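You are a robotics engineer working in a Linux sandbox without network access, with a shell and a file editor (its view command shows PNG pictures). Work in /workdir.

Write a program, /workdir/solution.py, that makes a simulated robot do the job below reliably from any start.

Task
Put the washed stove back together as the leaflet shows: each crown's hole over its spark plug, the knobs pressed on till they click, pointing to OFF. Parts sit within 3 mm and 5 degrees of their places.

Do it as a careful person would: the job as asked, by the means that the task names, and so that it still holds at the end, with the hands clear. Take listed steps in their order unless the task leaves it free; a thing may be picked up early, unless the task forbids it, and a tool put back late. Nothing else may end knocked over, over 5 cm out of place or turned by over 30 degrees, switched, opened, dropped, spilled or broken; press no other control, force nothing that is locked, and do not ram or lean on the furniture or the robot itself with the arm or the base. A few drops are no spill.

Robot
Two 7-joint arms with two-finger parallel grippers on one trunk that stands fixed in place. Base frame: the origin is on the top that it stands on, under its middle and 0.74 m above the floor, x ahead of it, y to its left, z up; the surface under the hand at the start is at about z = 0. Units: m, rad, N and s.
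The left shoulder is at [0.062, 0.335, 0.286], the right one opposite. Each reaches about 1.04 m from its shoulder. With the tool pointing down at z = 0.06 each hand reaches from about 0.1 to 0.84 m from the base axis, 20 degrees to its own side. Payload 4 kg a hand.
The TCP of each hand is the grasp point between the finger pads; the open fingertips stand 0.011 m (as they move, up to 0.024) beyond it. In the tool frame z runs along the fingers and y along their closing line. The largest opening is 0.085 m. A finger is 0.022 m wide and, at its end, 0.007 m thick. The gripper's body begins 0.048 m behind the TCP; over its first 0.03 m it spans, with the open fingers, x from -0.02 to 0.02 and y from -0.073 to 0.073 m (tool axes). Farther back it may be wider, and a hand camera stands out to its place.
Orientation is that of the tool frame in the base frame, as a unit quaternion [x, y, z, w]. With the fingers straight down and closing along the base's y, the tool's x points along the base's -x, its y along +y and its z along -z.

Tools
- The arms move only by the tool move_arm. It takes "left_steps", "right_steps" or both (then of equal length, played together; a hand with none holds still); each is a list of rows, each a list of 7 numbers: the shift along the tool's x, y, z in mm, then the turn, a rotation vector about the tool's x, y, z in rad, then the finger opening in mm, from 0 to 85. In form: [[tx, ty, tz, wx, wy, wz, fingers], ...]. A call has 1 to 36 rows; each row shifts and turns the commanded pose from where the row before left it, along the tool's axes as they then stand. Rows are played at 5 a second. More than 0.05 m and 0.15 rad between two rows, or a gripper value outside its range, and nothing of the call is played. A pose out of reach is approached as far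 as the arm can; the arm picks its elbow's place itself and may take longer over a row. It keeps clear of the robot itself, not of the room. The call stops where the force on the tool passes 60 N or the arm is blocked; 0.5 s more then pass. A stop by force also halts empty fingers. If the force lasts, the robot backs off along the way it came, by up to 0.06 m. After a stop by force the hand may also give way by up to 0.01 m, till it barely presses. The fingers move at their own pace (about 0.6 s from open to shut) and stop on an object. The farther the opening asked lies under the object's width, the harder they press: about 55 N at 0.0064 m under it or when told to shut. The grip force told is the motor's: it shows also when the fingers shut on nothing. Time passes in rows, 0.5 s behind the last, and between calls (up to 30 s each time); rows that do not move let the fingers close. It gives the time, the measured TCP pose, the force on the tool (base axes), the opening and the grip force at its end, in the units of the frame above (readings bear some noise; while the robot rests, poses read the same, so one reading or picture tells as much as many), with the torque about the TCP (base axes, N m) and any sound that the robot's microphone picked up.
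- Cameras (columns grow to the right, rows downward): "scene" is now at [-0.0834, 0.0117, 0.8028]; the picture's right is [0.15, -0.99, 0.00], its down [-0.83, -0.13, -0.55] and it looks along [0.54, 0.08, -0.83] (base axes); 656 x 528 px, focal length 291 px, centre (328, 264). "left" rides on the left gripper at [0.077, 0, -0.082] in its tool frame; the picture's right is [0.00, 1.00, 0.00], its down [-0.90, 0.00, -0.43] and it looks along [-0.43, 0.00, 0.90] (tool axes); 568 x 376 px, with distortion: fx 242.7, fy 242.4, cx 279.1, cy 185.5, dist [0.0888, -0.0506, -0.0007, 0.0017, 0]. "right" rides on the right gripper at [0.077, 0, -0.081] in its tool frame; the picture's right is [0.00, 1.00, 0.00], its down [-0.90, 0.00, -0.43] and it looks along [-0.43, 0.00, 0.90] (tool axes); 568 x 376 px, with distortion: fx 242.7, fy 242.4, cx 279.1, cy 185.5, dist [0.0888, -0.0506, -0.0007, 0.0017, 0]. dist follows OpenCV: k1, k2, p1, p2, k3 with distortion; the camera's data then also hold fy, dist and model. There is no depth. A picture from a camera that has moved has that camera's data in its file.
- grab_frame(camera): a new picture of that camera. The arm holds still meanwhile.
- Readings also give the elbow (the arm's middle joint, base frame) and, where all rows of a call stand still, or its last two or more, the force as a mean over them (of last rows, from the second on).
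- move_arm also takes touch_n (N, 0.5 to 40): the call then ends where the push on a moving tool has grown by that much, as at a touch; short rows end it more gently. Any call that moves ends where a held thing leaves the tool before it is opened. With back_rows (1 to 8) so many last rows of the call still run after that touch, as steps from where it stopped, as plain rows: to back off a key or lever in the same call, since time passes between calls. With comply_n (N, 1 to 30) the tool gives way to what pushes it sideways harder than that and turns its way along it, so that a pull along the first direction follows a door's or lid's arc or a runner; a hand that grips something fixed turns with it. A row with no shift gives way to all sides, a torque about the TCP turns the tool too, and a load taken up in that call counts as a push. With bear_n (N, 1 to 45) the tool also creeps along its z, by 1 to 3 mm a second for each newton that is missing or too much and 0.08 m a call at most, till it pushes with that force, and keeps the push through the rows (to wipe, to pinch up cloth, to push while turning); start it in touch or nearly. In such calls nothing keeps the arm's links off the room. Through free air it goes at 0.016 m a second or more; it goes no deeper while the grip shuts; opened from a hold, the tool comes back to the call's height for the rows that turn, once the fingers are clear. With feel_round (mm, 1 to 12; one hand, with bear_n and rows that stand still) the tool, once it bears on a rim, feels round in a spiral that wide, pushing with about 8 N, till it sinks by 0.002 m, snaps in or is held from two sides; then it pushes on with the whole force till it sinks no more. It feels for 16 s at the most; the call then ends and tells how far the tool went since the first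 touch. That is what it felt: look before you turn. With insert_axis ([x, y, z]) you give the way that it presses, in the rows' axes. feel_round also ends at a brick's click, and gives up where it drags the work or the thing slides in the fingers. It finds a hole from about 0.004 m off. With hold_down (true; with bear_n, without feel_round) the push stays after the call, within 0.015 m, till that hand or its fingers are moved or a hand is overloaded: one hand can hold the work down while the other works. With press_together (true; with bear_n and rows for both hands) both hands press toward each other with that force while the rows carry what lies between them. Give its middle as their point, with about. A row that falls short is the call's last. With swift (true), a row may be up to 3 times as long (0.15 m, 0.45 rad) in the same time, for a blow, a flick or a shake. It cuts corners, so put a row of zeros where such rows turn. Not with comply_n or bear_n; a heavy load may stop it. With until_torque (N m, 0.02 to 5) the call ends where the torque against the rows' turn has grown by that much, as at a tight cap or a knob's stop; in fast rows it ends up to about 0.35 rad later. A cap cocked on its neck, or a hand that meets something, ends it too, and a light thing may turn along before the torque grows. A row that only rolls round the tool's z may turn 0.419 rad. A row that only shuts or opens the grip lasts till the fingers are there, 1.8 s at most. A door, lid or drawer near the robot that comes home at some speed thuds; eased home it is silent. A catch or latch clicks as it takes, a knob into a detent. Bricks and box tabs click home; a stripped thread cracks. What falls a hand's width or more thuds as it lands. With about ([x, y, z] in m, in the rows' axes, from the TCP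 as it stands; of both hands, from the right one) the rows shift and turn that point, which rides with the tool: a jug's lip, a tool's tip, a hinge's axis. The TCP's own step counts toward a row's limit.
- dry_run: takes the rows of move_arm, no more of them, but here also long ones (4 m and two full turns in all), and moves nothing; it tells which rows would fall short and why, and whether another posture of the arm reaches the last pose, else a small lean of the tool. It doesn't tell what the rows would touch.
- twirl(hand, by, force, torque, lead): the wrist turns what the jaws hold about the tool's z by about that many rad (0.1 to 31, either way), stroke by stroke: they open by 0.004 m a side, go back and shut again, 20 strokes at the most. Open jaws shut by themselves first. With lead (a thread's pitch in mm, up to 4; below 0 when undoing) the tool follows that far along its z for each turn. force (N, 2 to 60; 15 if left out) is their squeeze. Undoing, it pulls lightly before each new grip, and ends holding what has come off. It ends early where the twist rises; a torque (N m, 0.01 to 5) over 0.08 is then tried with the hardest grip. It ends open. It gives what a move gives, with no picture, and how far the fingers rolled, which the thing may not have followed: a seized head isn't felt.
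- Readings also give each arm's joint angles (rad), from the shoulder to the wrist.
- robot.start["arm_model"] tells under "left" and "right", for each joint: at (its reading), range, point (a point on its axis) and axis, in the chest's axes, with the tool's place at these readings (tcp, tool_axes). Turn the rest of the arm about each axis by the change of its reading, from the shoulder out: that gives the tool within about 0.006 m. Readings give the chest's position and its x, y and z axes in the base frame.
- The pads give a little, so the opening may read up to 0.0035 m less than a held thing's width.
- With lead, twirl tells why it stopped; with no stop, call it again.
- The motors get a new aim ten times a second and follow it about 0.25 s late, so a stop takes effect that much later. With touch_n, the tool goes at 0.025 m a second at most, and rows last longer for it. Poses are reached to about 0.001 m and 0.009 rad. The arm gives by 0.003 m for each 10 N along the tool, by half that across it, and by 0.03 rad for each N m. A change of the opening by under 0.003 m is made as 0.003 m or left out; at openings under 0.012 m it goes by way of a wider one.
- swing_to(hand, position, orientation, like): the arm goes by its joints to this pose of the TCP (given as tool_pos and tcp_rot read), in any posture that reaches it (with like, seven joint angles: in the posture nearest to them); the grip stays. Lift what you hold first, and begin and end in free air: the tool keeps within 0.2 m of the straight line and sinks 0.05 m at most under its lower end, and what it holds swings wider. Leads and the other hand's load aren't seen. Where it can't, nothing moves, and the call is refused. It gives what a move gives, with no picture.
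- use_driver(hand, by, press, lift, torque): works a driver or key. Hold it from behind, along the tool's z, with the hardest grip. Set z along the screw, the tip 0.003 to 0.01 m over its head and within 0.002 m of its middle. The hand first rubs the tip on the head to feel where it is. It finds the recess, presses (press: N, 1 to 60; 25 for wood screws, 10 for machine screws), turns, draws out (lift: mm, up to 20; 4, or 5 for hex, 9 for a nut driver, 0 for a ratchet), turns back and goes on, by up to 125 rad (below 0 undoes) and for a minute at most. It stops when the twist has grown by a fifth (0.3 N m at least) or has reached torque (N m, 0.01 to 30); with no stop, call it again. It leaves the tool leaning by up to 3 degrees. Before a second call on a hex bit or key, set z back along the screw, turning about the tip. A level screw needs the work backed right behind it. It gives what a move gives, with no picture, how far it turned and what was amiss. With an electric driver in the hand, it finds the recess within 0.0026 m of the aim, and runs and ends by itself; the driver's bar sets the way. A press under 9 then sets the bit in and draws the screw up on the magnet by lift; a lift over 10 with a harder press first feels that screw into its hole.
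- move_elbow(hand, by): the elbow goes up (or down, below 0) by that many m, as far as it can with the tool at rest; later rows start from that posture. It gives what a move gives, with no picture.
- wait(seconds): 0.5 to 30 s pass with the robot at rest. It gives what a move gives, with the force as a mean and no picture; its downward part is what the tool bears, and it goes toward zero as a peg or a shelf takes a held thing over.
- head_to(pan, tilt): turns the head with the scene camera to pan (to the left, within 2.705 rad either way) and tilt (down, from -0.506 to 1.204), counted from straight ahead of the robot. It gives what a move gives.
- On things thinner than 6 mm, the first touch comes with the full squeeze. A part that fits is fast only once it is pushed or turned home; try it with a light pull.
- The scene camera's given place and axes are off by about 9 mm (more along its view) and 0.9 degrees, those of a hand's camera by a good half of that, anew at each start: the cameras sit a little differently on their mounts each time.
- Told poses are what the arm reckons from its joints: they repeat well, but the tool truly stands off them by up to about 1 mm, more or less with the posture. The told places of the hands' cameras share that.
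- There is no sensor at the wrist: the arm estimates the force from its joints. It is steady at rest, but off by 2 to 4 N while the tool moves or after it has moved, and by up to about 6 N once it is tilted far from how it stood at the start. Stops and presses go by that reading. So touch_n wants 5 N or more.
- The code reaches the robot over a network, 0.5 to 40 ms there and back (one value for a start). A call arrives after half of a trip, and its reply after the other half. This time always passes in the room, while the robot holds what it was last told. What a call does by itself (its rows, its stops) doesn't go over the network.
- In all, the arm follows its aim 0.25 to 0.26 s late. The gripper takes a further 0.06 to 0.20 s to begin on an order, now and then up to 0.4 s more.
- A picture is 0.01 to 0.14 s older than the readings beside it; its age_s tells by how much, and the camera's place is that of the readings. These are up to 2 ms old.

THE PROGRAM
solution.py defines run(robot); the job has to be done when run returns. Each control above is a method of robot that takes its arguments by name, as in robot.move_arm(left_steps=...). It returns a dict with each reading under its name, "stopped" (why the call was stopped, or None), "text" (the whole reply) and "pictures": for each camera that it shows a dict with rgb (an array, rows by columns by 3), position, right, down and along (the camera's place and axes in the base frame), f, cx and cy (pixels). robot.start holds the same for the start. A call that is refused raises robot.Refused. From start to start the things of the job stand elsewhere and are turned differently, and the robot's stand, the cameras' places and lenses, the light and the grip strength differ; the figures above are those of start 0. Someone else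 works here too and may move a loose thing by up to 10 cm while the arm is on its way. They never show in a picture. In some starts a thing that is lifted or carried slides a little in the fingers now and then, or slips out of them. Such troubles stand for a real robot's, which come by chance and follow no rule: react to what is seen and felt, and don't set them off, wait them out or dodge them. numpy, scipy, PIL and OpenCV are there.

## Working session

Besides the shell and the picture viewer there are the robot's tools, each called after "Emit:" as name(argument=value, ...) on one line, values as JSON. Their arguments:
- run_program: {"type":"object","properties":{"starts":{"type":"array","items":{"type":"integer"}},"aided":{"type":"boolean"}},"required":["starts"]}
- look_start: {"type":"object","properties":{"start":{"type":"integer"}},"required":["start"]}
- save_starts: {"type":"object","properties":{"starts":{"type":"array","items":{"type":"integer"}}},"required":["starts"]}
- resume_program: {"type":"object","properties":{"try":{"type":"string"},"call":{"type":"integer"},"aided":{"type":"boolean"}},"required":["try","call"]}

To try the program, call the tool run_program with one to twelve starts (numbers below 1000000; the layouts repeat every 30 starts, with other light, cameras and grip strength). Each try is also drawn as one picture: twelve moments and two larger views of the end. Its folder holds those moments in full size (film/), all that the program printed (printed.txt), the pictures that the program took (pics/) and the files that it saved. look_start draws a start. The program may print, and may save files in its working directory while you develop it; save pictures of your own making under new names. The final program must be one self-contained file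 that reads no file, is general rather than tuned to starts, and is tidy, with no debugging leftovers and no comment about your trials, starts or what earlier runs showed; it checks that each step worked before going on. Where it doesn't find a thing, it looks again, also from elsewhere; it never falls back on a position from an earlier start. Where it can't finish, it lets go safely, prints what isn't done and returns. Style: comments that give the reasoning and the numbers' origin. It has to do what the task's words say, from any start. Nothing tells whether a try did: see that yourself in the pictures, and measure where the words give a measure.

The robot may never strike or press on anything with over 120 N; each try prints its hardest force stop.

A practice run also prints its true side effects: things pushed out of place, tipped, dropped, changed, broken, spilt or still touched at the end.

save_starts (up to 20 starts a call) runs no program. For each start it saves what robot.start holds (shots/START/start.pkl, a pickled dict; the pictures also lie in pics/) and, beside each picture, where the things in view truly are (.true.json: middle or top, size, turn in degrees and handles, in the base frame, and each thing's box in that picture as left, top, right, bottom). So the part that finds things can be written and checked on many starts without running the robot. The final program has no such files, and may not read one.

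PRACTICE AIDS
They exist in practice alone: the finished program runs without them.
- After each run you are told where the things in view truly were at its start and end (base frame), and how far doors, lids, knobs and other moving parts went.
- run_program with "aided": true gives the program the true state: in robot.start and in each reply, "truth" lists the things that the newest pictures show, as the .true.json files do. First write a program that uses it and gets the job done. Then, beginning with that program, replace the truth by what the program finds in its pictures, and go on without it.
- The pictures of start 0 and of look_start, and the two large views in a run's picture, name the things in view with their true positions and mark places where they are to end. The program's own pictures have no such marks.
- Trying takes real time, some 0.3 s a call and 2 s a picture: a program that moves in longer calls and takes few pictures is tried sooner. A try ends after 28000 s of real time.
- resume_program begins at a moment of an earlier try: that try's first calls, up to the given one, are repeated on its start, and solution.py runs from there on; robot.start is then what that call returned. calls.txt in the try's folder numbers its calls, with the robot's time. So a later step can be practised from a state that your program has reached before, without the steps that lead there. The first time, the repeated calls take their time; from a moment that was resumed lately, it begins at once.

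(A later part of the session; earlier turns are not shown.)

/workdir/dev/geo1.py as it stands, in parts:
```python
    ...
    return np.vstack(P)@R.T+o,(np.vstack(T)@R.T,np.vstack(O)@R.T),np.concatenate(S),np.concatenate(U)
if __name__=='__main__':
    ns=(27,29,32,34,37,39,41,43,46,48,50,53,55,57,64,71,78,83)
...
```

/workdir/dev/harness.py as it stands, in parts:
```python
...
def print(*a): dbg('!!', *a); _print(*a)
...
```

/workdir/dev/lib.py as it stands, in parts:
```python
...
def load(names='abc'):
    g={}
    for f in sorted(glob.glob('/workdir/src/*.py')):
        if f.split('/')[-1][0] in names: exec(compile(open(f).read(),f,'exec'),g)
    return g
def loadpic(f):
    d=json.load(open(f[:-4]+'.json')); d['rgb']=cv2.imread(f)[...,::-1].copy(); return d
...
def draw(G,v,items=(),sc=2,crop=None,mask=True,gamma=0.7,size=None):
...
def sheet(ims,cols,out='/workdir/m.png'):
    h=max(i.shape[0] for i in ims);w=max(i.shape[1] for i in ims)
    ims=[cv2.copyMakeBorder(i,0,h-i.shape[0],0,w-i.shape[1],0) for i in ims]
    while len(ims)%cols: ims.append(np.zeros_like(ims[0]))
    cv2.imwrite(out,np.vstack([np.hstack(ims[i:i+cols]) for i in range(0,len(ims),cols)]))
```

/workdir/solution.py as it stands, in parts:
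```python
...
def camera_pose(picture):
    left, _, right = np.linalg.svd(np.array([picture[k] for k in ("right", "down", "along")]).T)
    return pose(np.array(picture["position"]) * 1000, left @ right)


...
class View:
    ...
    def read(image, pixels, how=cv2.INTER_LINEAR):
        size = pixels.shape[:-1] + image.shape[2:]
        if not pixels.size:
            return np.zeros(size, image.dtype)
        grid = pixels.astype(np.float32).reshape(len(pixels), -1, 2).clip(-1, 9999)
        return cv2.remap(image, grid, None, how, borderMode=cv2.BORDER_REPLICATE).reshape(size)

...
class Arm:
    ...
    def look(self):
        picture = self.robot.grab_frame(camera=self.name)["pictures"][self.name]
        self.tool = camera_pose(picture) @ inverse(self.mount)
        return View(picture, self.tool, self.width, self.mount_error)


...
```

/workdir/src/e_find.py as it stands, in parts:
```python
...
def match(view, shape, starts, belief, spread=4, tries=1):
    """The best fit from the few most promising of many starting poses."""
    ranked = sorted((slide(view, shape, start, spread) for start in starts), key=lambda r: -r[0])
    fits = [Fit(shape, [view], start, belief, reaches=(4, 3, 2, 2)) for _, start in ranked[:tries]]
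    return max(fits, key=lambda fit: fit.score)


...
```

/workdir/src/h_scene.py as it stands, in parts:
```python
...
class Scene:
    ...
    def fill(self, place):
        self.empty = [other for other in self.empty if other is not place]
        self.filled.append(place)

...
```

```bash
cd /workdir
ls runs/010_start1; grep -h -E 'CALIB' runs/010_start*/log.txt | cut -c1-150
```

```text
calls.txt
film
film.png
log.txt
pics
printed.txt
rec.pkl
solution.py
  CALIB n 6 [0.94, 0.96, 0.94, 0.91, 0.97, 0.96] (4.2 0.7 14.0 | 0.1 0.0 -0.2) [409.4 81.0 65.1 h0.9 t0.1] ERR [1.1 1.2 0.3] dh -0.1 tilt 0.1/0 ['(0.1
  CALIB n 6 [0.96, 0.96, 0.93, 0.94, 0.95, 0.94] (0.2 0.6 5.5 | 0.1 0.3 0.3) [408.5 79.1 64.9 h0.9 t0.1] ERR [ 0.2 -0.8  0.2] dh -0.1 tilt 0.1/0 ['(0.
  CALIB n 6 [0.92, 0.95, 0.92, 0.89, 0.96, 0.94] (-0.4 -5.3 7.2 | 0.0 -0.1 0.7) [352.4 135.0 64.9 h1.5 t0.1] ERR [ 1.  -0.1  0.2] dh 0.5 tilt 0.1/0 ['
  CALIB n 5 [0.96, 0.95, 0.88, 0.93, 0.92] (1.5 0.7 -0.2 | -0.2 0.5 -0.1) [352.7 136.9 64.7 h1.5 t0.0] ERR [ 1.3  1.8 -0. ] dh 0.5 tilt 0.0/0 ['(0.1 -
  CALIB n 6 [0.91, 0.94, 0.91, 0.89, 0.96, 0.97] (-0.2 2.8 2.7 | 0.3 -0.2 0.4) [306.2 128.2 65.4 h0.1 t0.1] ERR [0.  0.8 0.7] dh 0.1 tilt 0.1/0 ['(-0.
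  CALIB n 5 [0.94, 0.95, 0.91, 0.95, 0.94] (-1.2 -0.6 -12.5 | 0.3 -0.1 0.1) [307.3 129.0 64.6 h0.0 t0.0] ERR [ 1.2  1.7 -0.1] dh 0.0 tilt 0.0/0 ['(0.0
  CALIB n 6 [0.9, 0.94, 0.9, 0.88, 0.94, 0.94] (-1.4 0.6 1.2 | -0.1 -0.3 -0.1) [405.8 178.1 65.0 h1.0 t0.0] ERR [ 0.5 -0.7  0.3] dh -0.0 tilt 0.0/0 ['
  CALIB n 6 [0.94, 0.95, 0.89, 0.91, 0.95, 0.92] (1.1 3.7 8.1 | -0.3 0.6 -0.1) [406.9 180.7 64.4 h0.9 t0.1] ERR [ 1.6  2.  -0.3] dh -0.1 tilt 0.1/0 ['
  CALIB n 6 [0.92, 0.95, 0.92, 0.91, 0.96, 0.96] (-0.2 -0.2 -1.6 | 0.2 0.1 -0.7) [337.3 134.9 65.1 h2.3 t0.1] ERR [0.8 0.4 0.3] dh 0.3 tilt 0.1/0 ['(0
  CALIB n 5 [0.97, 0.96, 0.91, 0.95, 0.94] (3.0 -1.4 -3.6 | -0.3 0.1 -0.2) [339.4 136.1 64.6 h2.2 t0.0] ERR [ 2.9  1.6 -0.1] dh 0.2 tilt 0.0/0 ['(-0.2
  CALIB n 6 [0.93, 0.96, 0.94, 0.92, 0.96, 0.96] (-1.4 -3.7 -2.0 | -0.3 0.2 -0.1) [338.1 118.5 65.0 h-0.2 t0.0] ERR [-0.9  0.2  0.2] dh -0.2 tilt 0.0/
  CALIB n 5 [0.95, 0.95, 0.86, 0.94, 0.93] (3.0 0.7 -9.3 | 0.2 -0.0 0.1) [340.3 119.2 64.7 h-0.0 t0.1] ERR [ 1.2  0.9 -0. ] dh -0.0 tilt 0.1/0 ['(0.0 
  CALIB n 6 [0.92, 0.96, 0.94, 0.92, 0.95, 0.93] (4.3 2.7 -6.3 | 0.2 0.4 -0.2) [404.3 83.8 65.0 h2.9 t0.1] ERR [ 1.6 -0.1  0.3] dh -0.1 tilt 0.1/0 ['(
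  CALIB n 6 [0.96, 0.95, 0.92, 0.93, 0.95, 0.92] (3.0 2.0 -2.3 | 0.0 -0.5 0.0) [403.3 85.0 64.9 h2.8 t0.1] ERR [0.6 1.1 0.2] dh -0.2 tilt 0.1/0 ['(0.1
  CALIB n 6 [0.86, 0.92, 0.88, 0.83, 0.93, 0.91] (2.4 -5.8 -0.3 | 0.3 0.2 -0.1) [418.5 66.4 65.0 h-0.3 t0.2] ERR [ 1.5 -0.7  0.2] dh -0.3 tilt 0.2/0 [
  CALIB n 6 [0.94, 0.96, 0.92, 0.92, 0.94, 0.9] (-3.2 8.5 -5.5 | 0.3 -0.1 0.4) [418.2 68.6 64.6 h-0.5 t0.0] ERR [ 1.2  1.6 -0. ] dh -0.5 tilt 0.0/0 ['
  CALIB n 6 [0.93, 0.95, 0.94, 0.92, 0.97, 0.96] (-2.7 -2.6 14.6 | 0.3 0.4 0.4) [383.6 87.7 65.2 h1.9 t0.1] ERR [1.1 2.4 0.5] dh -0.1 tilt 0.1/0 ['(0.
  CALIB n 6 [0.96, 0.96, 0.91, 0.93, 0.92, 0.93] (4.7 0.7 1.5 | 0.3 -0.2 -0.3) [382.0 85.4 64.5 h1.8 t0.1] ERR [-0.4  0.1 -0.3] dh -0.2 tilt 0.1/0 ['(
  CALIB n 6 [0.9, 0.94, 0.91, 0.9, 0.97, 0.95] (-0.2 0.7 0.8 | 0.2 -0.3 -0.3) [388.1 74.3 65.0 h-2.9 t0.1] ERR [1.7 0.6 0.3] dh 0.1 tilt 0.1/0 ['(0.1 
  CALIB n 6 [0.96, 0.96, 0.91, 0.93, 0.94, 0.92] (-1.9 -0.3 1.8 | 0.3 0.1 0.2) [386.6 74.4 64.7 h-2.7 t0.1] ERR [ 0.2  0.5 -0. ] dh 0.3 tilt 0.1/0 ['(
  CALIB n 6 [0.93, 0.96, 0.93, 0.91, 0.97, 0.96] (0.3 2.8 6.1 | -0.3 -0.1 0.1) [342.5 79.2 64.8 h-4.2 t0.1] ERR [1.5 1.2 0.1] dh -0.2 tilt 0.1/0 ['(0.
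  CALIB n 6 [0.95, 0.94, 0.89, 0.93, 0.95, 0.92] (0.9 3.2 5.3 | -0.1 0.6 -0.0) [341.5 77.8 64.9 h-4.1 t0.1] ERR [ 0.4 -0.4  0.2] dh -0.1 tilt 0.1/0 ['
  CALIB n 6 [0.93, 0.95, 0.94, 0.92, 0.95, 0.95] (1.3 0.4 -1.5 | 0.3 0.3 0.4) [389.7 78.0 64.9 h-3.4 t0.1] ERR [1.5 0.6 0.2] dh -0.4 tilt 0.1/0 ['(-0.
  CALIB n 6 [0.94, 0.94, 0.92, 0.92, 0.94, 0.94] (-1.4 1.9 13.4 | 0.1 0.0 -0.2) [387.9 78.6 65.0 h-3.4 t0.0] ERR [-0.4  1.2  0.3] dh -0.4 tilt 0.0/0 [
```

```bash
cd /workdir; for s in 10 17 6; do echo "== $s"; n=$(grep -n 'no grip' runs/010_start$s/log.txt | head -1 | cut -d: -f1); sed -n "$((n-12)),$((n+6))p" runs/010_start$s/log.txt | cut -c1-330; done
```

```text
== 10
  STOVE (-0.2 -2.0 0.5 | -0.1 0.1 0.1) s0.96 n138
#138 move_arm l t244.6 n22 {'touch_n': 8} [348.8 268.3 131.1] F [0.2, -1.1, 2.4] w 32.8 q [-3, 20, -19, 123, 8, 45, -8] ["left joints allow a turn about the tool's z of: [4.538, -4.538]", "stopped in row 21 (left hand): the force on the tool changed by as much as was asked; the commanded pose now lies on the row's line, as far a
#139 move_arm l t245.7 n2  [348.8 268.2 131.1] F [0.5, -0.9, 2.1] w 46.8 q [-3, 20, -19, 123, 8, 45, -8] ["left joints allow a turn about the tool's z of: [4.538, -4.538]"]
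#140 move_arm l t247.0 n4  [348.7 268.5 181.2] F [-0.3, 0.3, 1.8] w 46.8 q [-5, 14, -20, 118, 5, 55, -4] ["left joints allow a turn about the tool's z of: [4.538, -3.142]"]
  SET centre cap (-0.0 0.1 -0.3 | 0.0 0.2 0.2) click False
#141 pic left
  FILLED centre cap ERR [0.3 0.9 0.2] dh -0.0 tilt 0.0/0
#142 move_arm l t249.4 n9  [342.  215.3 208.2] F [-0.4, -0.7, 1.7] w 84.8 q [17, 18, -32, 114, 31, 69, 8] ["left joints allow a turn about the tool's z of: [3.665, -3.316]"]
#143 pic left
#144 move_arm l t253.4 n17  [370.4 321.9 209.2] F [-0.7, 1.1, 1.3] w 84.8 q [-22, 16, -4, 113, -21, 65, -17] ["left joints allow a turn about the tool's z of: [5.236, -2.967]"]
#145 pic left
===== small cap t253.4
!! small cap: no grip reaches it
#146 move_arm l t255.3 n4  [370.1 321.7 259. ] F [-1.2, 0.9, 1.5] w 84.8 q [-22, 12, -4, 108, -20, 74, -21] ["left joints allow a turn about the tool's z of: [5.236, -2.793]"]
!! small cap: no grip reaches it
#147 move_arm l t257.2 n4  [369.9 321.7 308.7] F [0.7, -0.9, 0.7] w 84.8 q [-22, 9, -3, 102, -20, 83, -23] ["left joints allow a turn about the tool's z of: [3.491, -2.618]"]
!! small cap: no grip reaches it
#148 move_arm l t259.1 n4  [369.7 321.7 358.5] F [-0.5, -0.4, 0.8] w 84.8 q [-22, 7, -3, 95, -20, 92, -27] ["left joints allow a turn about the tool's z of: [3.491, -2.618]"]
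!! small cap: no grip reaches it
== 17
#208 pic left
  INHAND knob (-0.0 -0.0 0.0 | -0.0 0.0 -0.2) s0.78 n39 ERR [-0.3  0.2 -0.1] dh 0.3 tilt 0.1/0
  STOVE (-0.6 -0.0 1.2 | 0.0 0.2 0.0) s0.93 n60
#209 move_arm l t364.1 n21 {'touch_n': 8} [178.6 129.1 104. ] F [1.7, -1.2, 0.4] w 12.9 q [4, 38, -79, 139, 54, 47, 57] ["left joints allow a turn about the tool's z of: [2.793, -6.283]", "stopped in row 19 (left hand): the force on the tool changed by as much as was asked; the commanded pose now lies on the row's line, as far a
#210 move_arm l t366.6 n10 {'bear_n': 30} [178.7 129.  102.7] F [1.5, 3.0, 28.2] w 12.9 q [4, 38, -78, 139, 54, 47, 57] ["left joints allow a turn about the tool's z of: [2.793, -6.283]", 'heard: snap']
#211 move_arm l t368.3 n2  [178.8 129.  102.7] F [1.0, -1.5, -0.2] w 26.2 q [4, 38, -78, 139, 54, 47, 57] ["left joints allow a turn about the tool's z of: [2.793, -6.283]"]
#212 move_arm l t369.6 n4  [178.8 128.9 144.3] F [-1.1, -0.6, -2.2] w 26.2 q [-5, 35, -89, 135, 45, 54, 65] ["left joints allow a turn about the tool's z of: [2.793, -5.061]"]
#213 move_arm l t370.5 n2  [178.7 129.3 153.2] F [-0.5, -0.4, -1.9] w 26.2 q [-7, 35, -92, 134, 43, 56, 66] ["left joints allow a turn about the tool's z of: [2.793, -5.061]"]
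  SET knob (-0.6 -0.7 0.3 | 0.0 -0.0 0.3) click True
#214 pic left
  FILLED knob ERR [ 0.3  1.  -0.6] dh 0.0 tilt 0.0/0
===== knob t370.5
!! knob: no grip reaches it
#215 move_arm l t371.9 n4  [178.7 129.9 203.4] F [0.0, -0.3, -2.0] w 26.2 q [-15, 34, -104, 129, 36, 65, 72] ["left joints allow a turn about the tool's z of: [2.793, -5.236]"]
!! knob: no grip reaches it
#216 move_arm l t373.3 n4  [178.7 129.4 253.1] F [-0.1, -0.3, -3.9] w 26.2 q [-20, 34, -113, 122, 31, 75, 74] ["left joints allow a turn about the tool's z of: [2.618, -5.061]"]
!! knob: no grip reaches it
#217 move_arm l t374.7 n4  [179.1 128.8 303.7] F [-0.2, -0.1, -1.8] w 26.2 q [-23, 33, -119, 114, 28, 84, 76] ["left joints allow a turn about the tool's z of: [2.618, -5.236]"]
!! knob: no grip reaches it
== 6
#246 move_arm l t420.2 n4  [265.1 212.3 142.6] F [-1.4, 0.9, 0.1] w 26.0 q [14, 8, -17, 136, 3, 37, -31] ["left joints allow a turn about the tool's z of: [5.411, -2.618]"]
#247 move_arm l t421.1 n2  [266.  212.3 152.2] F [-1.1, 2.2, -0.1] w 26.0 q [14, 6, -17, 135, 3, 40, -30] ["left joints allow a turn about the tool's z of: [5.411, -2.618]"]
  SET knob (0.5 0.0 -0.1 | 0.2 0.3 -0.5) click True
#248 pic left
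  FILLED knob ERR [-1.1  0.2 -0.7] dh 0.3 tilt 0.1/0
===== knob t421.1
  PLAN knob 11 c7.5 left pitch 8 w12.5 roll -12->-125 goal [253.1 -40.5 68.1 h-2.7 t0.1] 
#249 move_arm l t426.0 n20  [ 237.1 -381.3  118.6] F [-2.4, -0.1, 1.8] w 84.7 q [66, 67, -30, 34, 22, 75, 4] ["left joints allow a turn about the tool's z of: [3.142, -3.316]"]
#250 pic left
  LOOSE *knob [376, -404, 6] 0.92; knob [122, 748, 14] 0.51; *knob [370, -408, 14] 0.62
!! knob: it isn't where it was
#251 move_arm l t427.7 n4  [ 236.8 -381.8  169.3] F [-2.5, -2.9, -1.0] w 84.7 q [67, 65, -29, 27, 21, 82, 5] ["left joints allow a turn about the tool's z of: [2.967, -3.316]"]
!! knob: no grip reaches it
#252 move_arm l t429.2 n4  [ 236.9 -381.1  219.6] F [-0.5, -1.2, -2.2] w 84.7 q [70, 66, -29, 15, 21, 92, 7] ["left joints allow a turn about the tool's z of: [2.967, -3.142]"]
!! knob: no grip reaches it
#253 move_arm l t430.3 n4  [ 237.2 -380.8  245.6] F [0.2, -0.2, -1.8] w 84.7 q [73, 69, -28, 1, 21, 101, 10] ['left hand out of reach, approached as far as the arm can: row 2 (row 2: joint 4 at its end (1 is at the shoulder); short by 0.008 m and 0.0 rad)', "left joints allow a turn about the tool's z of: [2.793, -3.142]"]
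#254 move_arm l t431.2 n4  [ 236.5 -379.   254.4] F [-1.6, 0.0, 1.1] w 84.7 q [73, 68, -28, 2, 21, 101, 10] ['left hand out of reach, approached as far as the arm can: row 1 (row 1: joint 4 at its end (1 is at the shoulder); short by 0.03 m and 0.0 rad)', "left joints allow a turn about the tool's z of: [2.793, -3.142]"]
#255 swing_to l t437.4 n0  [312.1 593.2 359.6] F [0.9, -1.7, -0.5] w 84.7 q [-36, 7, 12, 90, -1, 83, 2] 
!! knob: no grip reaches it
```

```bash
cd /workdir; for s in 10 17 24 5; do echo "== $s"; grep LOOSE runs/010_start$s/log.txt | sed -n '4p;$p' | cut -c1-900; done; python3 - <<'E'
import pickle
R=pickle.load(open('/workdir/runs/010_start10/rec.pkl','rb'))
for i,(n,k,r) in enumerate(R[:12]): print(i,n,list(r.get('pictures',{})) if isinstance(r,dict) else r)
print(R[6][2].keys()); print(R[6][2]['truth'][0])
E
ls runs/010_start10/pics | grep png | head -12
```

```text
== 10
  LOOSE centre cap [467, 426, 16] 0.96; *knob [326, -309, 10] 0.93; *medium cap [213, -228, 18] 0.92; knob [54, 420, 2] 0.90; *knob [199, -299, 5] 0.93; large trivet [493, 573, 5] 0.89; small trivet [423, -158, 6] 0.86; *medium cap [210, -140, 1] 0.82; *medium crown [300, -227, 8] 0.82; *medium trivet [449, -329, 4] 0.90; ring [230, 571, 13] 0.76; large crown [289, 445, 13] 0.75; *small crown [317, -133, 14] 0.79
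  LOOSE knob [200, -299, 7] 0.97; *centre cap [467, 424, 15] 0.97; medium cap [211, -229, 15] 0.96; knob [325, -311, 7] 0.93; knob [52, 418, 0] 0.93; medium trivet [449, -329, 4] 0.90; small trivet [424, -159, 7] 0.90; large trivet [493, 573, 5] 0.89; medium cap [209, -138, 4] 0.82; small cap [220, -233, 4] 0.67
== 17
  LOOSE centre cap [420, 421, 15] 0.98; *knob [256, -307, 11] 0.95; *medium cap [176, -228, 17] 0.92; *medium trivet [414, -345, 2] 0.94; knob [1, 431, 2] 0.90; large trivet [466, 574, 5] 0.89; *medium crown [266, -222, 11] 0.84; *knob [151, -339, 13] 0.87; ring [190, 578, 15] 0.82; small trivet [416, -149, 5] 0.82; large crown [242, 449, 13] 0.80; *small cap [175, -139, 14] 0.96; *small crown [247, -110, 16] 0.68
  LOOSE *knob [188, 68, 65] 1.00; knob [255, -309, 8] 0.95; knob [111, -268, 13] 0.62; knob [174, -375, 14] 0.60; knob [156, -338, 13] 0.55
== 24
  LOOSE *medium cap [228, -228, 18] 0.97; *knob [227, -314, 7] 0.96; *medium trivet [450, -317, 6] 0.95; knob [7, 414, 2] 0.94; centre cap [473, 420, 15] 0.93; large trivet [515, 568, 5] 0.93; *knob [291, -300, 7] 0.92; small trivet [437, -149, 6] 0.88; *medium crown [316, -224, 7] 0.87; ring [236, 567, 17] 0.80; large crown [293, 441, 13] 0.77; *medium cap [229, -140, 13] 0.76; *small crown [315, -125, 13] 0.79
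  LOOSE *medium cap [228, -230, 16] 0.98; knob [6, 412, 0] 0.97; *knob [228, -314, 8] 0.96; medium trivet [450, -317, 6] 0.95; *knob [291, -301, 7] 0.94; large trivet [515, 568, 5] 0.93; small trivet [437, -151, 6] 0.88; medium cap [228, -140, 12] 0.76; *small cap [237, -236, 16] 0.54
== 5
  LOOSE centre cap [521, 368, 16] 0.97; knob [248, 390, 12] 0.96; *small cap [274, -206, 15] 0.98; large trivet [527, 525, 6] 0.93; *knob [285, -392, 6] 0.90; *medium cap [267, -295, 13] 0.89; *knob [348, -399, 6] 0.93; medium trivet [490, -396, 6] 0.87; *medium crown [359, -295, 12] 0.83; small trivet [483, -231, 5] 0.82; ring [292, 526, 16] 0.80; large crown [342, 395, 11] 0.76; *small crown [387, -191, 15] 0.76
  LOOSE 
0 start ['scene', 'right', 'left']
1 move_arm []
2 swing_to []
3 move_arm []
4 swing_to []
5 move_arm []
6 grab_frame ['left']
7 move_arm []
8 grab_frame ['left']
9 move_arm []
10 grab_frame ['left']
11 move_arm []
dict_keys(['stopped', 'text', 'taken', 'truth', 'pictures'])
{'name': 'table stove', 'centre': [0.32, 0.147, 0.045], 'size': [0.41, 0.276, 0.09], 'yaw': -89.0, 'tilt': 0, 'foot_top_z': [0.0, 0.09]}
000_left.png
000_right.png
000_scene.png
008_left.png
011_left.png
013_left.png
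015_left.png
018_left.png
020_left.png
023_left.png
025_left.png
030_right.png
```

```bash
cd /workdir; cat > dev/replay.py <<'E'
"""Replays a run's own solution.py against its recorded replies; writes looks.pkl (state at each picture)."""
import sys,pickle,glob,json,cv2,numpy as np,os,time,inspect
class End(BaseException): pass
class Fake:
    offline=True
    class Refused(Exception): pass
    def __init__(s,run):
        s.R=pickle.load(open(run+'/rec.pkl','rb')); s.i=0; s.start=s.R[0][2]
        s.files=iter(sorted(f for f in glob.glob(run+'/pics/*.png') if not os.path.basename(f).startswith('000')))
    def __getattr__(s,name):
        def call(**k):
            s.i+=1
            if s.i>=len(s.R) or s.R[s.i][0]!=name: raise End(f'diverged at {s.i} {name}')
            r=s.R[s.i][2]
            if isinstance(r,str): raise s.Refused(r)
            if name=='grab_frame':
                s.file=next(s.files); p=r['pictures'][k['camera']]; p['rgb']=cv2.imread(s.file)[...,::-1].copy()
                assert np.allclose(json.load(open(s.file[:-4]+'.json'))['position'],p['position'],atol=2e-4)
            return r
        return call
def replay(run):
    G={}; exec(compile(open(run+'/solution.py').read(),'sol','exec'),G); F=Fake(run); L=[]; look=G['Arm'].look
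    def spy(arm):
        v=look(arm); fr=sys._getframe(1); sc=fr.f_locals['self'].scene; st=[]; kind=None
        while fr: 
            st.append(fr.f_code.co_name); kind=kind or fr.f_locals.get('kind'); fr=fr.f_back
        loc=sys._getframe(1).f_locals; plan=loc.get('plan')
        L.append(dict(call=F.i,file=F.file,hand=arm.name,tool=arm.tool,width=arm.width,mount=arm.mount_error,stack=st[:4],kind=kind and kind.name,
            truth=F.R[F.i][2].get('truth'),stove=sc and sc.stove,filled=sc and [(p.kind.name,p.at) for p in sc.filled],loose=sc and [(s.kind.name,s.pose,s.score) for s in sc.loose],
            held=loc.get('held'),hold=plan and plan.hold.tool,pitch=plan and plan.hold.pitch,goal=plan and plan.goal.pose))
        return v
    G['Arm'].look=spy; G['_print']=lambda *a:None; t=time.process_time()
    try: G['run'](F)
    except End as e: print(e)
    print(run,len(L),F.i,len(F.R),round(time.process_time()-t)); pickle.dump(L,open(run+'/looks.pkl','wb'))
if __name__=='__main__':
    for run in sys.argv[1:]: replay(os.path.abspath(run))
E
export OMP_NUM_THREADS=1 OPENBLAS_NUM_THREADS=1; ls -d runs/010_* | xargs -P2 -n1 python3 dev/replay.py
```

```text
/workdir/runs/010_start10 52 164 165 15
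/workdir/runs/010_start1 92 285 286 15
/workdir/runs/010_start17 74 234 235 14
/workdir/runs/010_start2 80 252 253 16
/workdir/runs/010_start24 43 129 130 14
/workdir/runs/010_start28 88 277 278 15
/workdir/runs/010_start3 88 273 274 14
/workdir/runs/010_start4 99 309 310 16
/workdir/runs/010_start5 101 303 304 20
/workdir/runs/010_start6 86 271 272 16
/workdir/runs/010_start8 87 266 267 15
/workdir/runs/010_start7 92 295 296 17
```

```bash
cd /workdir; cat > dev/st.py <<'E'
import re,sys,glob,numpy as np,collections
np.set_printoptions(precision=1,suppress=True,linewidth=200)
fl=lambda s:[float(x) for x in re.findall(r'-?\d+\.?\d*',s)]
S=collections.defaultdict(list)
for f in sorted(glob.glob(f'/workdir/runs/{sys.argv[1]}_*/log.txt')):
    st=f.split('start')[1].split('/')[0]; n=0; pitch=None
    for l in open(f):
        if l.startswith('#'): n=int(l[1:].split()[0])
        m=re.search(r'PLAN .*pitch (-?\d+)',l)
        if m: pitch=int(m[1])
        m=re.match(r'  INHAND (.*?) \((.*?)\) s(\S+) n(\d+) ERR \[(.*?)\] dh (\S+) tilt (\S+)/(\S+)',l)
        if m:
            o=np.array(fl(m[2]));e=np.array(fl(m[5])); S['H '+m[1]].append([*e,float(m[6]),float(m[3]),int(m[4])])
            if abs(o[:3]).max()>1.5 or abs(o[3:]).max()>2.5 or float(m[3])<0.6 or abs(e[:2]).max()>2.5 or float(m[8])>2: print(st,n,'p',pitch,l.strip()[7:])
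        m=re.match(r'  MEASURE (.*?) (\d) \[.*?\] s(\S+) n(\d+) ERR \[(.*?)\] dh (\S+) tilt (\S+)/(\S+)',l)
        if m and m[2]=='2':
            e=np.array(fl(m[5])); S['M '+m[1]].append([*e,float(m[6]),float(m[3]),int(m[4])])
            if abs(e).max()>3 or abs(float(m[6]))>3 or float(m[3])<0.7 or abs(float(m[7])-float(m[8]))>3: print(st,n,l.strip())
for k in sorted(S):
    a=np.array(S[k]); print(f'{k:16}',len(a),'med',np.median(a,0).round(2).tolist(),'mad',(1.5*np.median(abs(a-np.median(a,0)),0)).round(1)[:4])
E
python3 dev/st.py 010
```

```text
1 59 p -16 small crown (0.0 -0.5 2.4 | -0.2 -0.2 0.3) s0.90 n189 ERR [-0.5 -1.4 -0.2] dh -0.1 tilt 0.7/1
1 109 MEASURE centre cap 2 [520.3 366.8 16.0 h105.5 t3.4] s0.94 n96 ERR [0.2 1.6 1.2] dh 0.0 tilt 3.4/0
1 113 p 0 centre cap (-1.2 0.4 -0.3 | 0.1 -0.2 0.0) s0.81 n32 ERR [0.  1.3 0.5] dh -0.0 tilt 0.2/3
1 251 p -8 knob (-1.0 0.6 2.1 | -0.0 2.5 -0.4) s0.96 n42 ERR [ 0.2  2.2 -2. ] dh 0.4 tilt 2.8/0
1 253 p -8 knob (-0.1 0.0 0.4 | -0.1 1.0 -0.1) s0.97 n42 ERR [ 0.7  2.8 -2.2] dh 1.0 tilt 1.3/2
17 115 p -8 small cap (-1.5 0.5 1.6 | -0.1 -0.6 0.1) s0.80 n34 ERR [-0.4 -0.7 -2.5] dh -0.0 tilt 0.7/1
2 46 p 0 medium crown (-0.6 0.9 1.8 | 0.3 -0.0 -0.2) s0.78 n217 ERR [ 0.3  0.9 -2.3] dh -0.8 tilt 0.5/0
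2 99 p -8 centre cap (-1.3 -1.1 1.0 | 0.8 -1.2 -0.2) s0.84 n31 ERR [-1.1 -1.  -0.7] dh -0.0 tilt 1.4/3
2 146 p -8 medium cap (-1.3 1.1 1.7 | -0.7 -0.3 0.3) s0.84 n37 ERR [ 0.8  1.4 -0.5] dh -0.0 tilt 0.5/0
24 44 p 0 medium crown (-2.1 0.6 2.3 | 0.1 -0.2 0.1) s0.79 n221 ERR [ 0.7  0.6 -1.4] dh -0.1 tilt 0.0/0
28 212 p 0 knob (-0.3 -0.4 0.1 | 0.1 -0.5 -0.1) s0.56 n39 ERR [ 0.3 -0.2 -1.2] dh 0.1 tilt 0.7/0
28 215 p 0 knob (-0.1 -0.0 0.1 | -0.0 0.0 -0.0) s0.55 n39 ERR [ 0.8 -0.2 -1.4] dh 0.1 tilt 0.1/1
3 86 p 0 ring (-2.2 0.2 -0.1 | 0.2 -0.5 -0.3) s0.73 n71 ERR [ 0.2 -0.6  0.4] dh -0.0 tilt 0.7/1
3 163 p 0 medium trivet (-4.7 0.6 3.6 | 0.1 -4.5 -0.0) s0.83 n198 ERR [-0.6 -0.2 -0.7] dh 0.6 tilt 4.9/5
3 192 p 0 large trivet (-3.7 -0.1 3.3 | 0.0 -4.6 -0.0) s0.89 n190 ERR [ 0.1 -0.8 -0.6] dh -0.1 tilt 4.5/4
3 207 p -40 knob (-1.3 -0.0 2.0 | -0.1 -1.4 0.1) s0.91 n28 ERR [ 0.6  0.4 -0.5] dh -0.2 tilt 1.4/1
3 221 p 0 knob (1.6 -0.1 3.0 | 0.1 0.7 0.0) s0.31 n40 ERR [0.6 1.6 0.8] dh -0.0 tilt 0.8/1
3 237 p 0 knob (-1.8 0.6 1.0 | -0.1 -1.1 0.2) s0.70 n39 ERR [-0.2  0.5  0.4] dh -0.1 tilt 1.1/0
3 253 p -16 knob (-2.1 0.5 1.1 | 0.3 -0.5 0.2) s0.98 n41 ERR [-1.8  0.7 -1.2] dh -0.5 tilt 0.5/1
4 97 MEASURE ring 2 [399.0 414.1 8.9 h13.8 t0.0] s0.64 n224 ERR [-0.  -0.9  0.9] dh -0.0 tilt 0.0/0
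4 110 MEASURE centre cap 2 [525.3 366.5 15.4 h-0.2 t3.7] s0.89 n96 ERR [-0.9 -1.4  0.7] dh 0.0 tilt 3.7/0
4 114 p 0 centre cap (-0.4 -0.8 -0.2 | 0.5 -1.0 -0.0) s0.81 n32 ERR [-0.4 -1.9  0.3] dh 0.0 tilt 1.1/3
4 166 p 0 medium trivet (-3.4 1.2 4.3 | 0.1 -3.9 -0.1) s0.89 n205 ERR [-0.5  0.1 -1.1] dh -0.3 tilt 4.1/4
4 181 p 0 small trivet (-1.6 1.0 0.0 | 0.4 -0.2 -0.2) s0.82 n193 ERR [ 0.2  0.5 -0.9] dh -0.2 tilt 0.5/0
4 195 p 0 large trivet (-4.4 -0.9 3.9 | 0.2 -4.6 -0.0) s0.81 n188 ERR [-0.  -0.7 -1.1] dh -0.2 tilt 4.9/5
4 210 p -32 knob (-1.7 -0.5 1.4 | -0.4 -4.6 0.2) s0.90 n42 ERR [ 0.1 -0.7  0.3] dh -0.4 tilt 4.8/1
4 212 p -32 knob (0.1 -0.3 1.6 | 0.4 3.3 -0.4) s0.90 n28 ERR [ 0.4  1.  -1.3] dh 0.3 tilt 3.2/4
4 244 p 0 knob (0.6 -0.6 -1.0 | -0.9 1.5 -0.6) s0.38 n40 ERR [1.2 3.7 1.2] dh 0.2 tilt 1.6/0
4 247 p 0 knob (0.3 -0.3 -0.5 | -0.5 0.0 -0.5) s0.46 n40 ERR [2.1 3.6 2.3] dh 1.0 tilt 1.0/2
4 250 p 0 knob (0.9 -0.0 -0.8 | -0.5 0.6 -0.0) s0.47 n42 ERR [2.6 3.4 3. ] dh 1.4 tilt 0.5/3
4 253 p 0 knob (0.2 0.1 -0.2 | -0.2 0.1 0.1) s0.45 n40 ERR [3.3 3.7 2.8] dh 0.4 tilt 0.2/3
4 256 p 0 knob (0.2 0.1 -0.2 | -0.3 0.2 0.2) s0.45 n42 ERR [2.7 2.9 3. ] dh 1.1 tilt 0.1/3
4 259 p 0 knob (0.1 0.1 -0.0 | -0.2 0.1 0.0) s0.45 n42 ERR [2.8 3.4 3.1] dh 0.6 tilt 0.5/4
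4 275 p 0 knob (0.4 1.1 2.2 | -0.6 -0.1 0.2) s0.83 n38 ERR [-0.7  1.4  0.5] dh 0.1 tilt 0.7/1
4 293 p 0 knob (1.0 -0.5 -2.1 | -1.2 1.6 -0.6) s0.42 n40 ERR [1.7 2.9 1.4] dh 0.3 tilt 2.0/0
5 92 p 0 ring (-2.0 1.3 0.5 | -0.1 -0.6 -0.3) s0.69 n74 ERR [-0.1  1.8  0.4] dh -0.0 tilt 0.5/0
5 124 p 0 ring (-2.1 1.3 0.5 | -0.1 -0.4 -0.3) s0.68 n74 ERR [0.2 1.2 1.3] dh -0.0 tilt 0.5/0
6 98 MEASURE centre cap 2 [523.1 402.3 15.2 h15.0 t3.3] s0.96 n96 ERR [-0.  -0.6  0.4] dh -0.0 tilt 3.3/0
6 102 p 0 centre cap (-0.1 0.1 -0.9 | 0.3 -0.7 0.0) s0.82 n30 ERR [ 0.8  0.2 -0.1] dh 0.0 tilt 0.6/3
6 133 MEASURE medium cap 2 [278.7 -279.0 17.1 h10.0 t8.2] s0.59 n96 ERR [4.1 1.1 2.3] dh 0.0 tilt 8.2/0
6 137 p 0 medium cap (1.4 -0.2 -0.5 | 0.1 2.5 -0.0) s0.61 n36 ERR [3.9 5.  3. ] dh -0.0 tilt 2.6/8
6 140 p 0 medium cap (2.6 -0.1 -1.5 | -0.1 -2.1 -0.0) s0.55 n36 ERR [5.7 6.3 4.4] dh -0.0 tilt 2.1/5
6 143 p 0 medium cap (1.0 -0.0 -0.8 | 0.0 -0.4 -0.0) s0.59 n36 ERR [6.6 7.7 5.4] dh -0.0 tilt 0.6/7
6 146 p 0 medium cap (0.9 -0.1 -0.7 | -0.0 -0.1 -0.0) s0.56 n36 ERR [7.5 8.2 6.4] dh 0.0 tilt 0.2/7
6 149 p 0 medium cap (-0.6 0.1 0.4 | 0.1 -0.7 0.0) s0.52 n36 ERR [6.6 7.4 6.1] dh 0.0 tilt 0.8/7
6 152 p 0 medium cap (0.8 -0.2 -0.7 | -0.4 -1.2 -0.1) s0.58 n36 ERR [6.6 8.2 6.8] dh 0.0 tilt 1.2/6
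6 199 p 0 small trivet (-0.1 -0.1 -1.7 | 0.1 -0.3 -0.4) s0.76 n183 ERR [-0.6 -0.7 -1.3] dh 0.5 tilt 0.4/0
7 69 MEASURE large crown 2 [283.5 390.1 8.2 h-12.6 t5.0] s0.48 n724 ERR [2.  2.5 0.1] dh 0.4 tilt 5.0/0
7 168 p 0 medium trivet (-1.9 -0.9 1.8 | 0.2 -2.3 -0.2) s0.86 n186 ERR [-1.  -1.3 -0.8] dh 0.1 tilt 2.3/2
7 218 p -40 knob (-1.6 1.3 0.4 | -0.4 -2.5 0.8) s0.77 n25 ERR [-0.5  1.6 -0.4] dh -0.4 tilt 2.6/1
8 86 p 0 ring (-1.9 0.4 0.1 | -0.4 -0.5 0.3) s0.87 n73 ERR [ 0.6 -0.6  0.5] dh -0.0 tilt 0.8/1
8 151 p 0 medium trivet (-4.4 0.0 2.4 | 0.2 -4.2 -0.0) s0.85 n186 ERR [-1.3  0.2 -1.4] dh 0.5 tilt 4.2/4
8 180 p 0 large trivet (-3.0 0.6 3.7 | 0.1 -4.0 0.1) s0.85 n192 ERR [ 0.8  0.4 -0.6] dh -0.3 tilt 3.8/4
H centre cap     12 med [-0.5, -0.45, -0.05, 0.0, 0.82, 31.0] mad [0.8 0.9 0.8 0. ]
H knob           52 med [0.1, 0.5, -0.4, -0.1, 0.9, 39.5] mad [0.8 1.  0.7 0.5]
H large crown    12 med [0.1, -0.4, 1.2, 0.2, 0.76, 303.5] mad [0.5 1.  0.4 0.4]
H large trivet   13 med [0.1, -0.3, -0.7, 0.0, 0.85, 187.0] mad [0.6 0.8 0.3 0.3]
H medium cap     16 med [0.65, 0.95, 0.7, 0.0, 0.82, 36.0] mad [2.6 2.1 1.9 0. ]
H medium crown   12 med [-0.5, 0.25, -1.65, -0.1, 0.79, 217.0] mad [1.  1.1 0.3 0.2]
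H medium trivet  13 med [-0.6, 0.1, -1.1, 0.1, 0.86, 195.0] mad [0.6 0.5 0.4 0.3]
H ring           28 med [0.0, 0.0, 0.65, 0.0, 0.71, 74.5] mad [0.4 1.4 0.2 0. ]
H small cap      10 med [-0.85, -0.7, -1.1, 0.0, 0.88, 34.0] mad [0.9 0.9 0.4 0. ]
H small crown    13 med [0.0, -0.7, -0.9, -0.1, 0.84, 188.0] mad [1.5 0.5 0.6 0.5]
H small trivet   10 med [-0.7, -0.4, -1.05, 0.1, 0.8, 183.0] mad [0.7 1.  0.4 0.4]
M centre cap     13 med [-0.3, -0.8, 0.0, 0.0, 0.93, 96.0] mad [0.9 1.  0.3 0. ]
M knob           37 med [0.0, 0.1, -0.7, -0.4, 0.87, 132.0] mad [0.6 1.2 0.6 1.2]
M large crown    13 med [0.2, -0.1, 0.7, 0.1, 0.82, 712.0] mad [0.7 0.9 0.3 0.3]
M large trivet   10 med [0.0, -0.7, -0.95, 0.15, 0.9, 506.0] mad [0.8 1.2 0.2 0.5]
M medium cap     11 med [-0.3, 0.3, 0.4, 0.0, 0.93, 96.0] mad [0.4 0.9 0.5 0. ]
M medium crown   12 med [-0.3, 0.35, -1.1, -0.05, 0.84, 482.0] mad [0.7 0.4 0.4 0.2]
M medium trivet  11 med [-0.3, 0.3, -1.2, 0.1, 0.83, 509.0] mad [0.4 0.9 0.4 0.6]
M ring           16 med [0.1, -0.35, 0.95, 0.0, 0.82, 222.5] mad [0.4 1.2 0.1 0. ]
M small cap      11 med [-0.6, -0.4, -1.0, 0.0, 0.9, 96.0] mad [1.  0.9 0.5 0. ]
M small crown    12 med [-0.1, -0.5, -1.05, -0.1, 0.86, 410.0] mad [1.  0.9 0.5 0.2]
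M small trivet   11 med [-0.6, 0.6, -1.7, 0.0, 0.87, 467.0] mad [1.  0.6 0.3 0.4]
```

```bash
cd /workdir; cat >> dev/lib.py <<'E'
_LK={}
def looks(run):
    if run not in _LK: _LK[run]=pickle.load(open(f'/workdir/runs/{run}/looks.pkl','rb'))
    return _LK[run]
def view_of(G,l):
    v=G['View'](loadpic(l['file']),l['tool'],l['width'],l['mount']); v.name=l['file'].split('/')[-3].replace('start','')+'#%d'%l['call']; v.l=l; return v
def look(G,run,call): return view_of(G,next(l for l in looks(run) if l['call']==call))
def kind_of(G,name): return next(k for k in G['KINDS'] if k.name==name.replace('stove ',''))
def true_parts(G,l):
    """(kind, pose, tilt) by the truth; tilt direction unknown, so level."""
    out=[]
    for t in l['truth']:
        n=t['name'].replace('stove ','')
        if n in [k.name for k in G['KINDS']]:
            k=kind_of(G,n); yaw=t['yaw']+(90 if n=='knob' else 45 if 'trivet' in n else 0)
            out.append((k,G['pose'](np.array(t['centre'])*1000-(0,0,k.height/2),G['turn']((0,0,np.radians(yaw)))),t['tilt']))
    return out
def scene_of(G,l):
    sc=G['Scene'](l['stove'])
    for n,at in l['filled']: sc.fill(next(p for p in sc.empty if p.kind.name==n and np.allclose(p.at[:2,3],at[:2,3])))
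    sc.loose=[G['Sighting'](kind_of(G,n),at,s,None) for n,at,s in l['loose']]
    return sc
E
cat > dev/v1.py <<'E'
from lib import *
G=load('abcdefghi'); ims=[]
for run in ('010_start10','010_start24'):
    L=[l for l in looks(run) if 'survey' in l['stack'] and l['hand']=='right']
    for l in L[:2]:
        v=view_of(G,l); k,at,_=next(p for p in true_parts(G,l) if p[0].name=='small cap')
        ims.append(draw(G,v,[],crop=(at[:3,3]+(30,-40,0),110),size=400,mask=True))
for run,c in (('010_start6',131),('010_start6',133),('010_start6',137),('010_start6',152)):
    c=min((l['call'] for l in looks(run)),key=lambda x:abs(x-c)); v=look(G,run,c); k,at,_=next(p for p in true_parts(G,v.l) if p[0].name=='medium cap')
    ims.append(draw(G,v,[(k.shape,at)],crop=(at[:3,3],55),size=400,mask=True))
sheet(ims,4)
E
cd dev; python3 v1.py; sed -n '/===== medium cap/,/INHAND/p' ../runs/010_start6/log.txt | grep -v '^#.*move_arm' | cut -c1-200 | head -20
```

```text
===== medium cap t220.5
  PLAN medium cap 330 c1.8 right pitch -8 w60 roll 4->0 goal [381.0 -46.5 95.1 h42.3 t0.1] 
#130 pic right
  LOOSE knob [228, 365, 8] 0.97; *medium cap [277, -278, 18] 0.95; *knob [376, -404, 4] 0.92; large trivet [523, 573, 4] 0.91; small trivet [487, -199, 6] 0.90; medium trivet [496, -374, 6] 0.89; *kno
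  MEASURE medium cap 1 [279.7 -277.2 20.7 h-5.4 t6.1] s0.73 n48 ERR [5.  2.7 6. ] dh 0.0 tilt 6.1/0
  PLAN medium cap 174 c1.6 right pitch 0 w60 roll -2->0 goal [381.0 -46.5 95.1 h42.3 t0.1] 
#133 pic right
  MEASURE medium cap 2 [278.7 -279.0 17.1 h10.0 t8.2] s0.59 n96 ERR [4.1 1.1 2.3] dh 0.0 tilt 8.2/0
#137 pic right
  INHAND medium cap (1.4 -0.2 -0.5 | 0.1 2.5 -0.0) s0.61 n36 ERR [3.9 5.  3. ] dh -0.0 tilt 2.6/8
```

View /workdir/m.png

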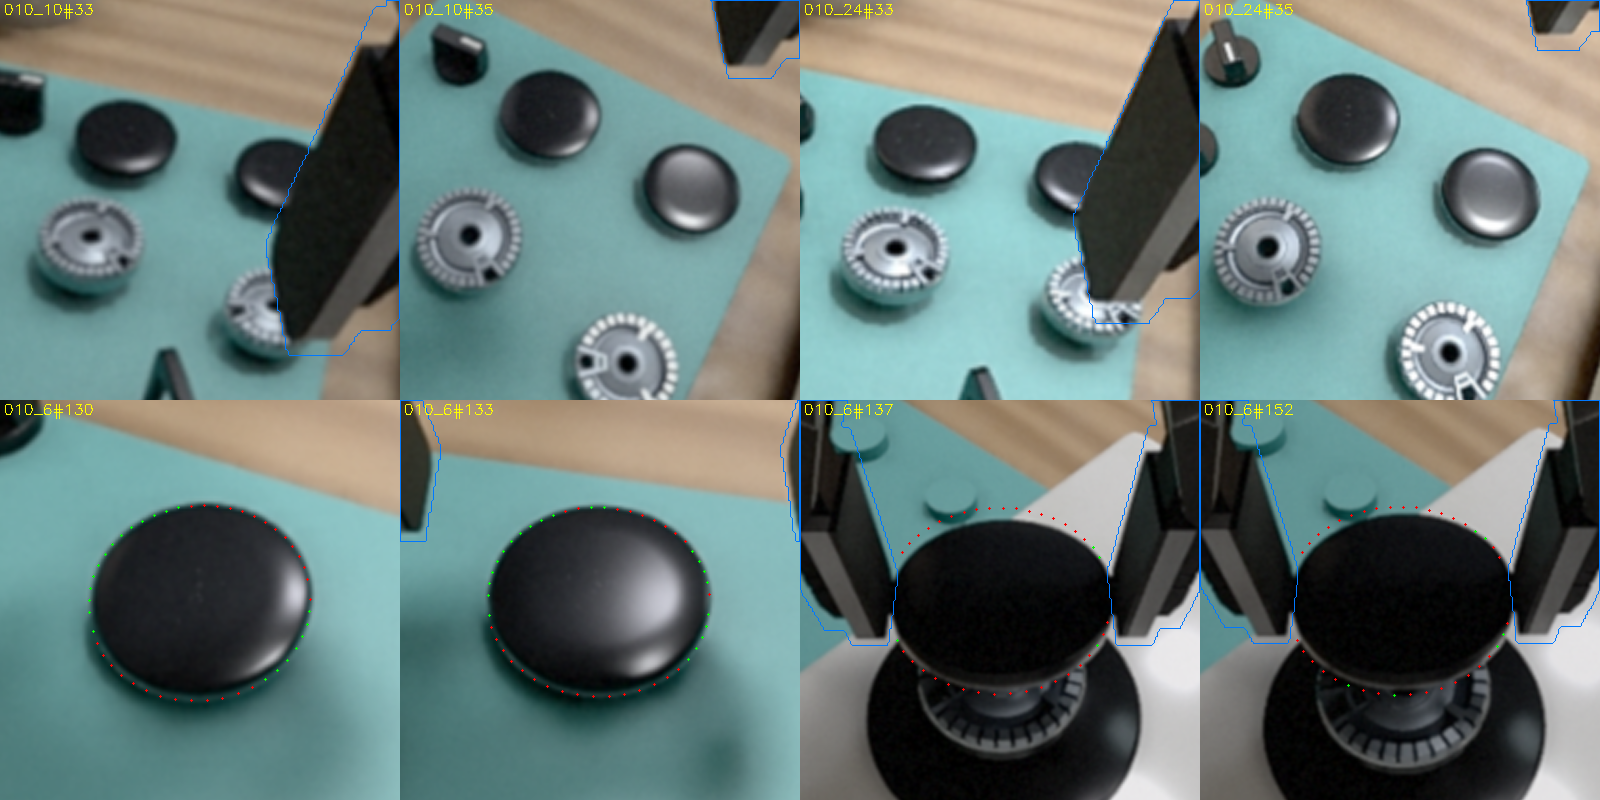

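```bash
cd /workdir/dev; cat > v2.py <<'E'
from lib import *
G=load('abcdefghi'); ims=[]
runs=[f'010_start{s}' for s in (1,2,3,4,5,6,7,8)]
for name,fn in (('medium cap','pick_up'),('centre cap','pick_up'),('small cap','set_down'),('centre cap','set_down')):
  for run in runs:
    L=[l for l in looks(run) if l['stack'][0]==fn and l['kind']==name]
    v=view_of(G,L[-1]); k,at,_=next(p for p in true_parts(G,v.l) if p[0].name==name)
    ims.append(draw(G,v,[],crop=(at[:3,3]+(0,0,3),k.radius*1.25),size=200,mask=False,gamma=0.55))
sheet(ims,8)
E
python3 v2.py
```

```text
(no output)
```

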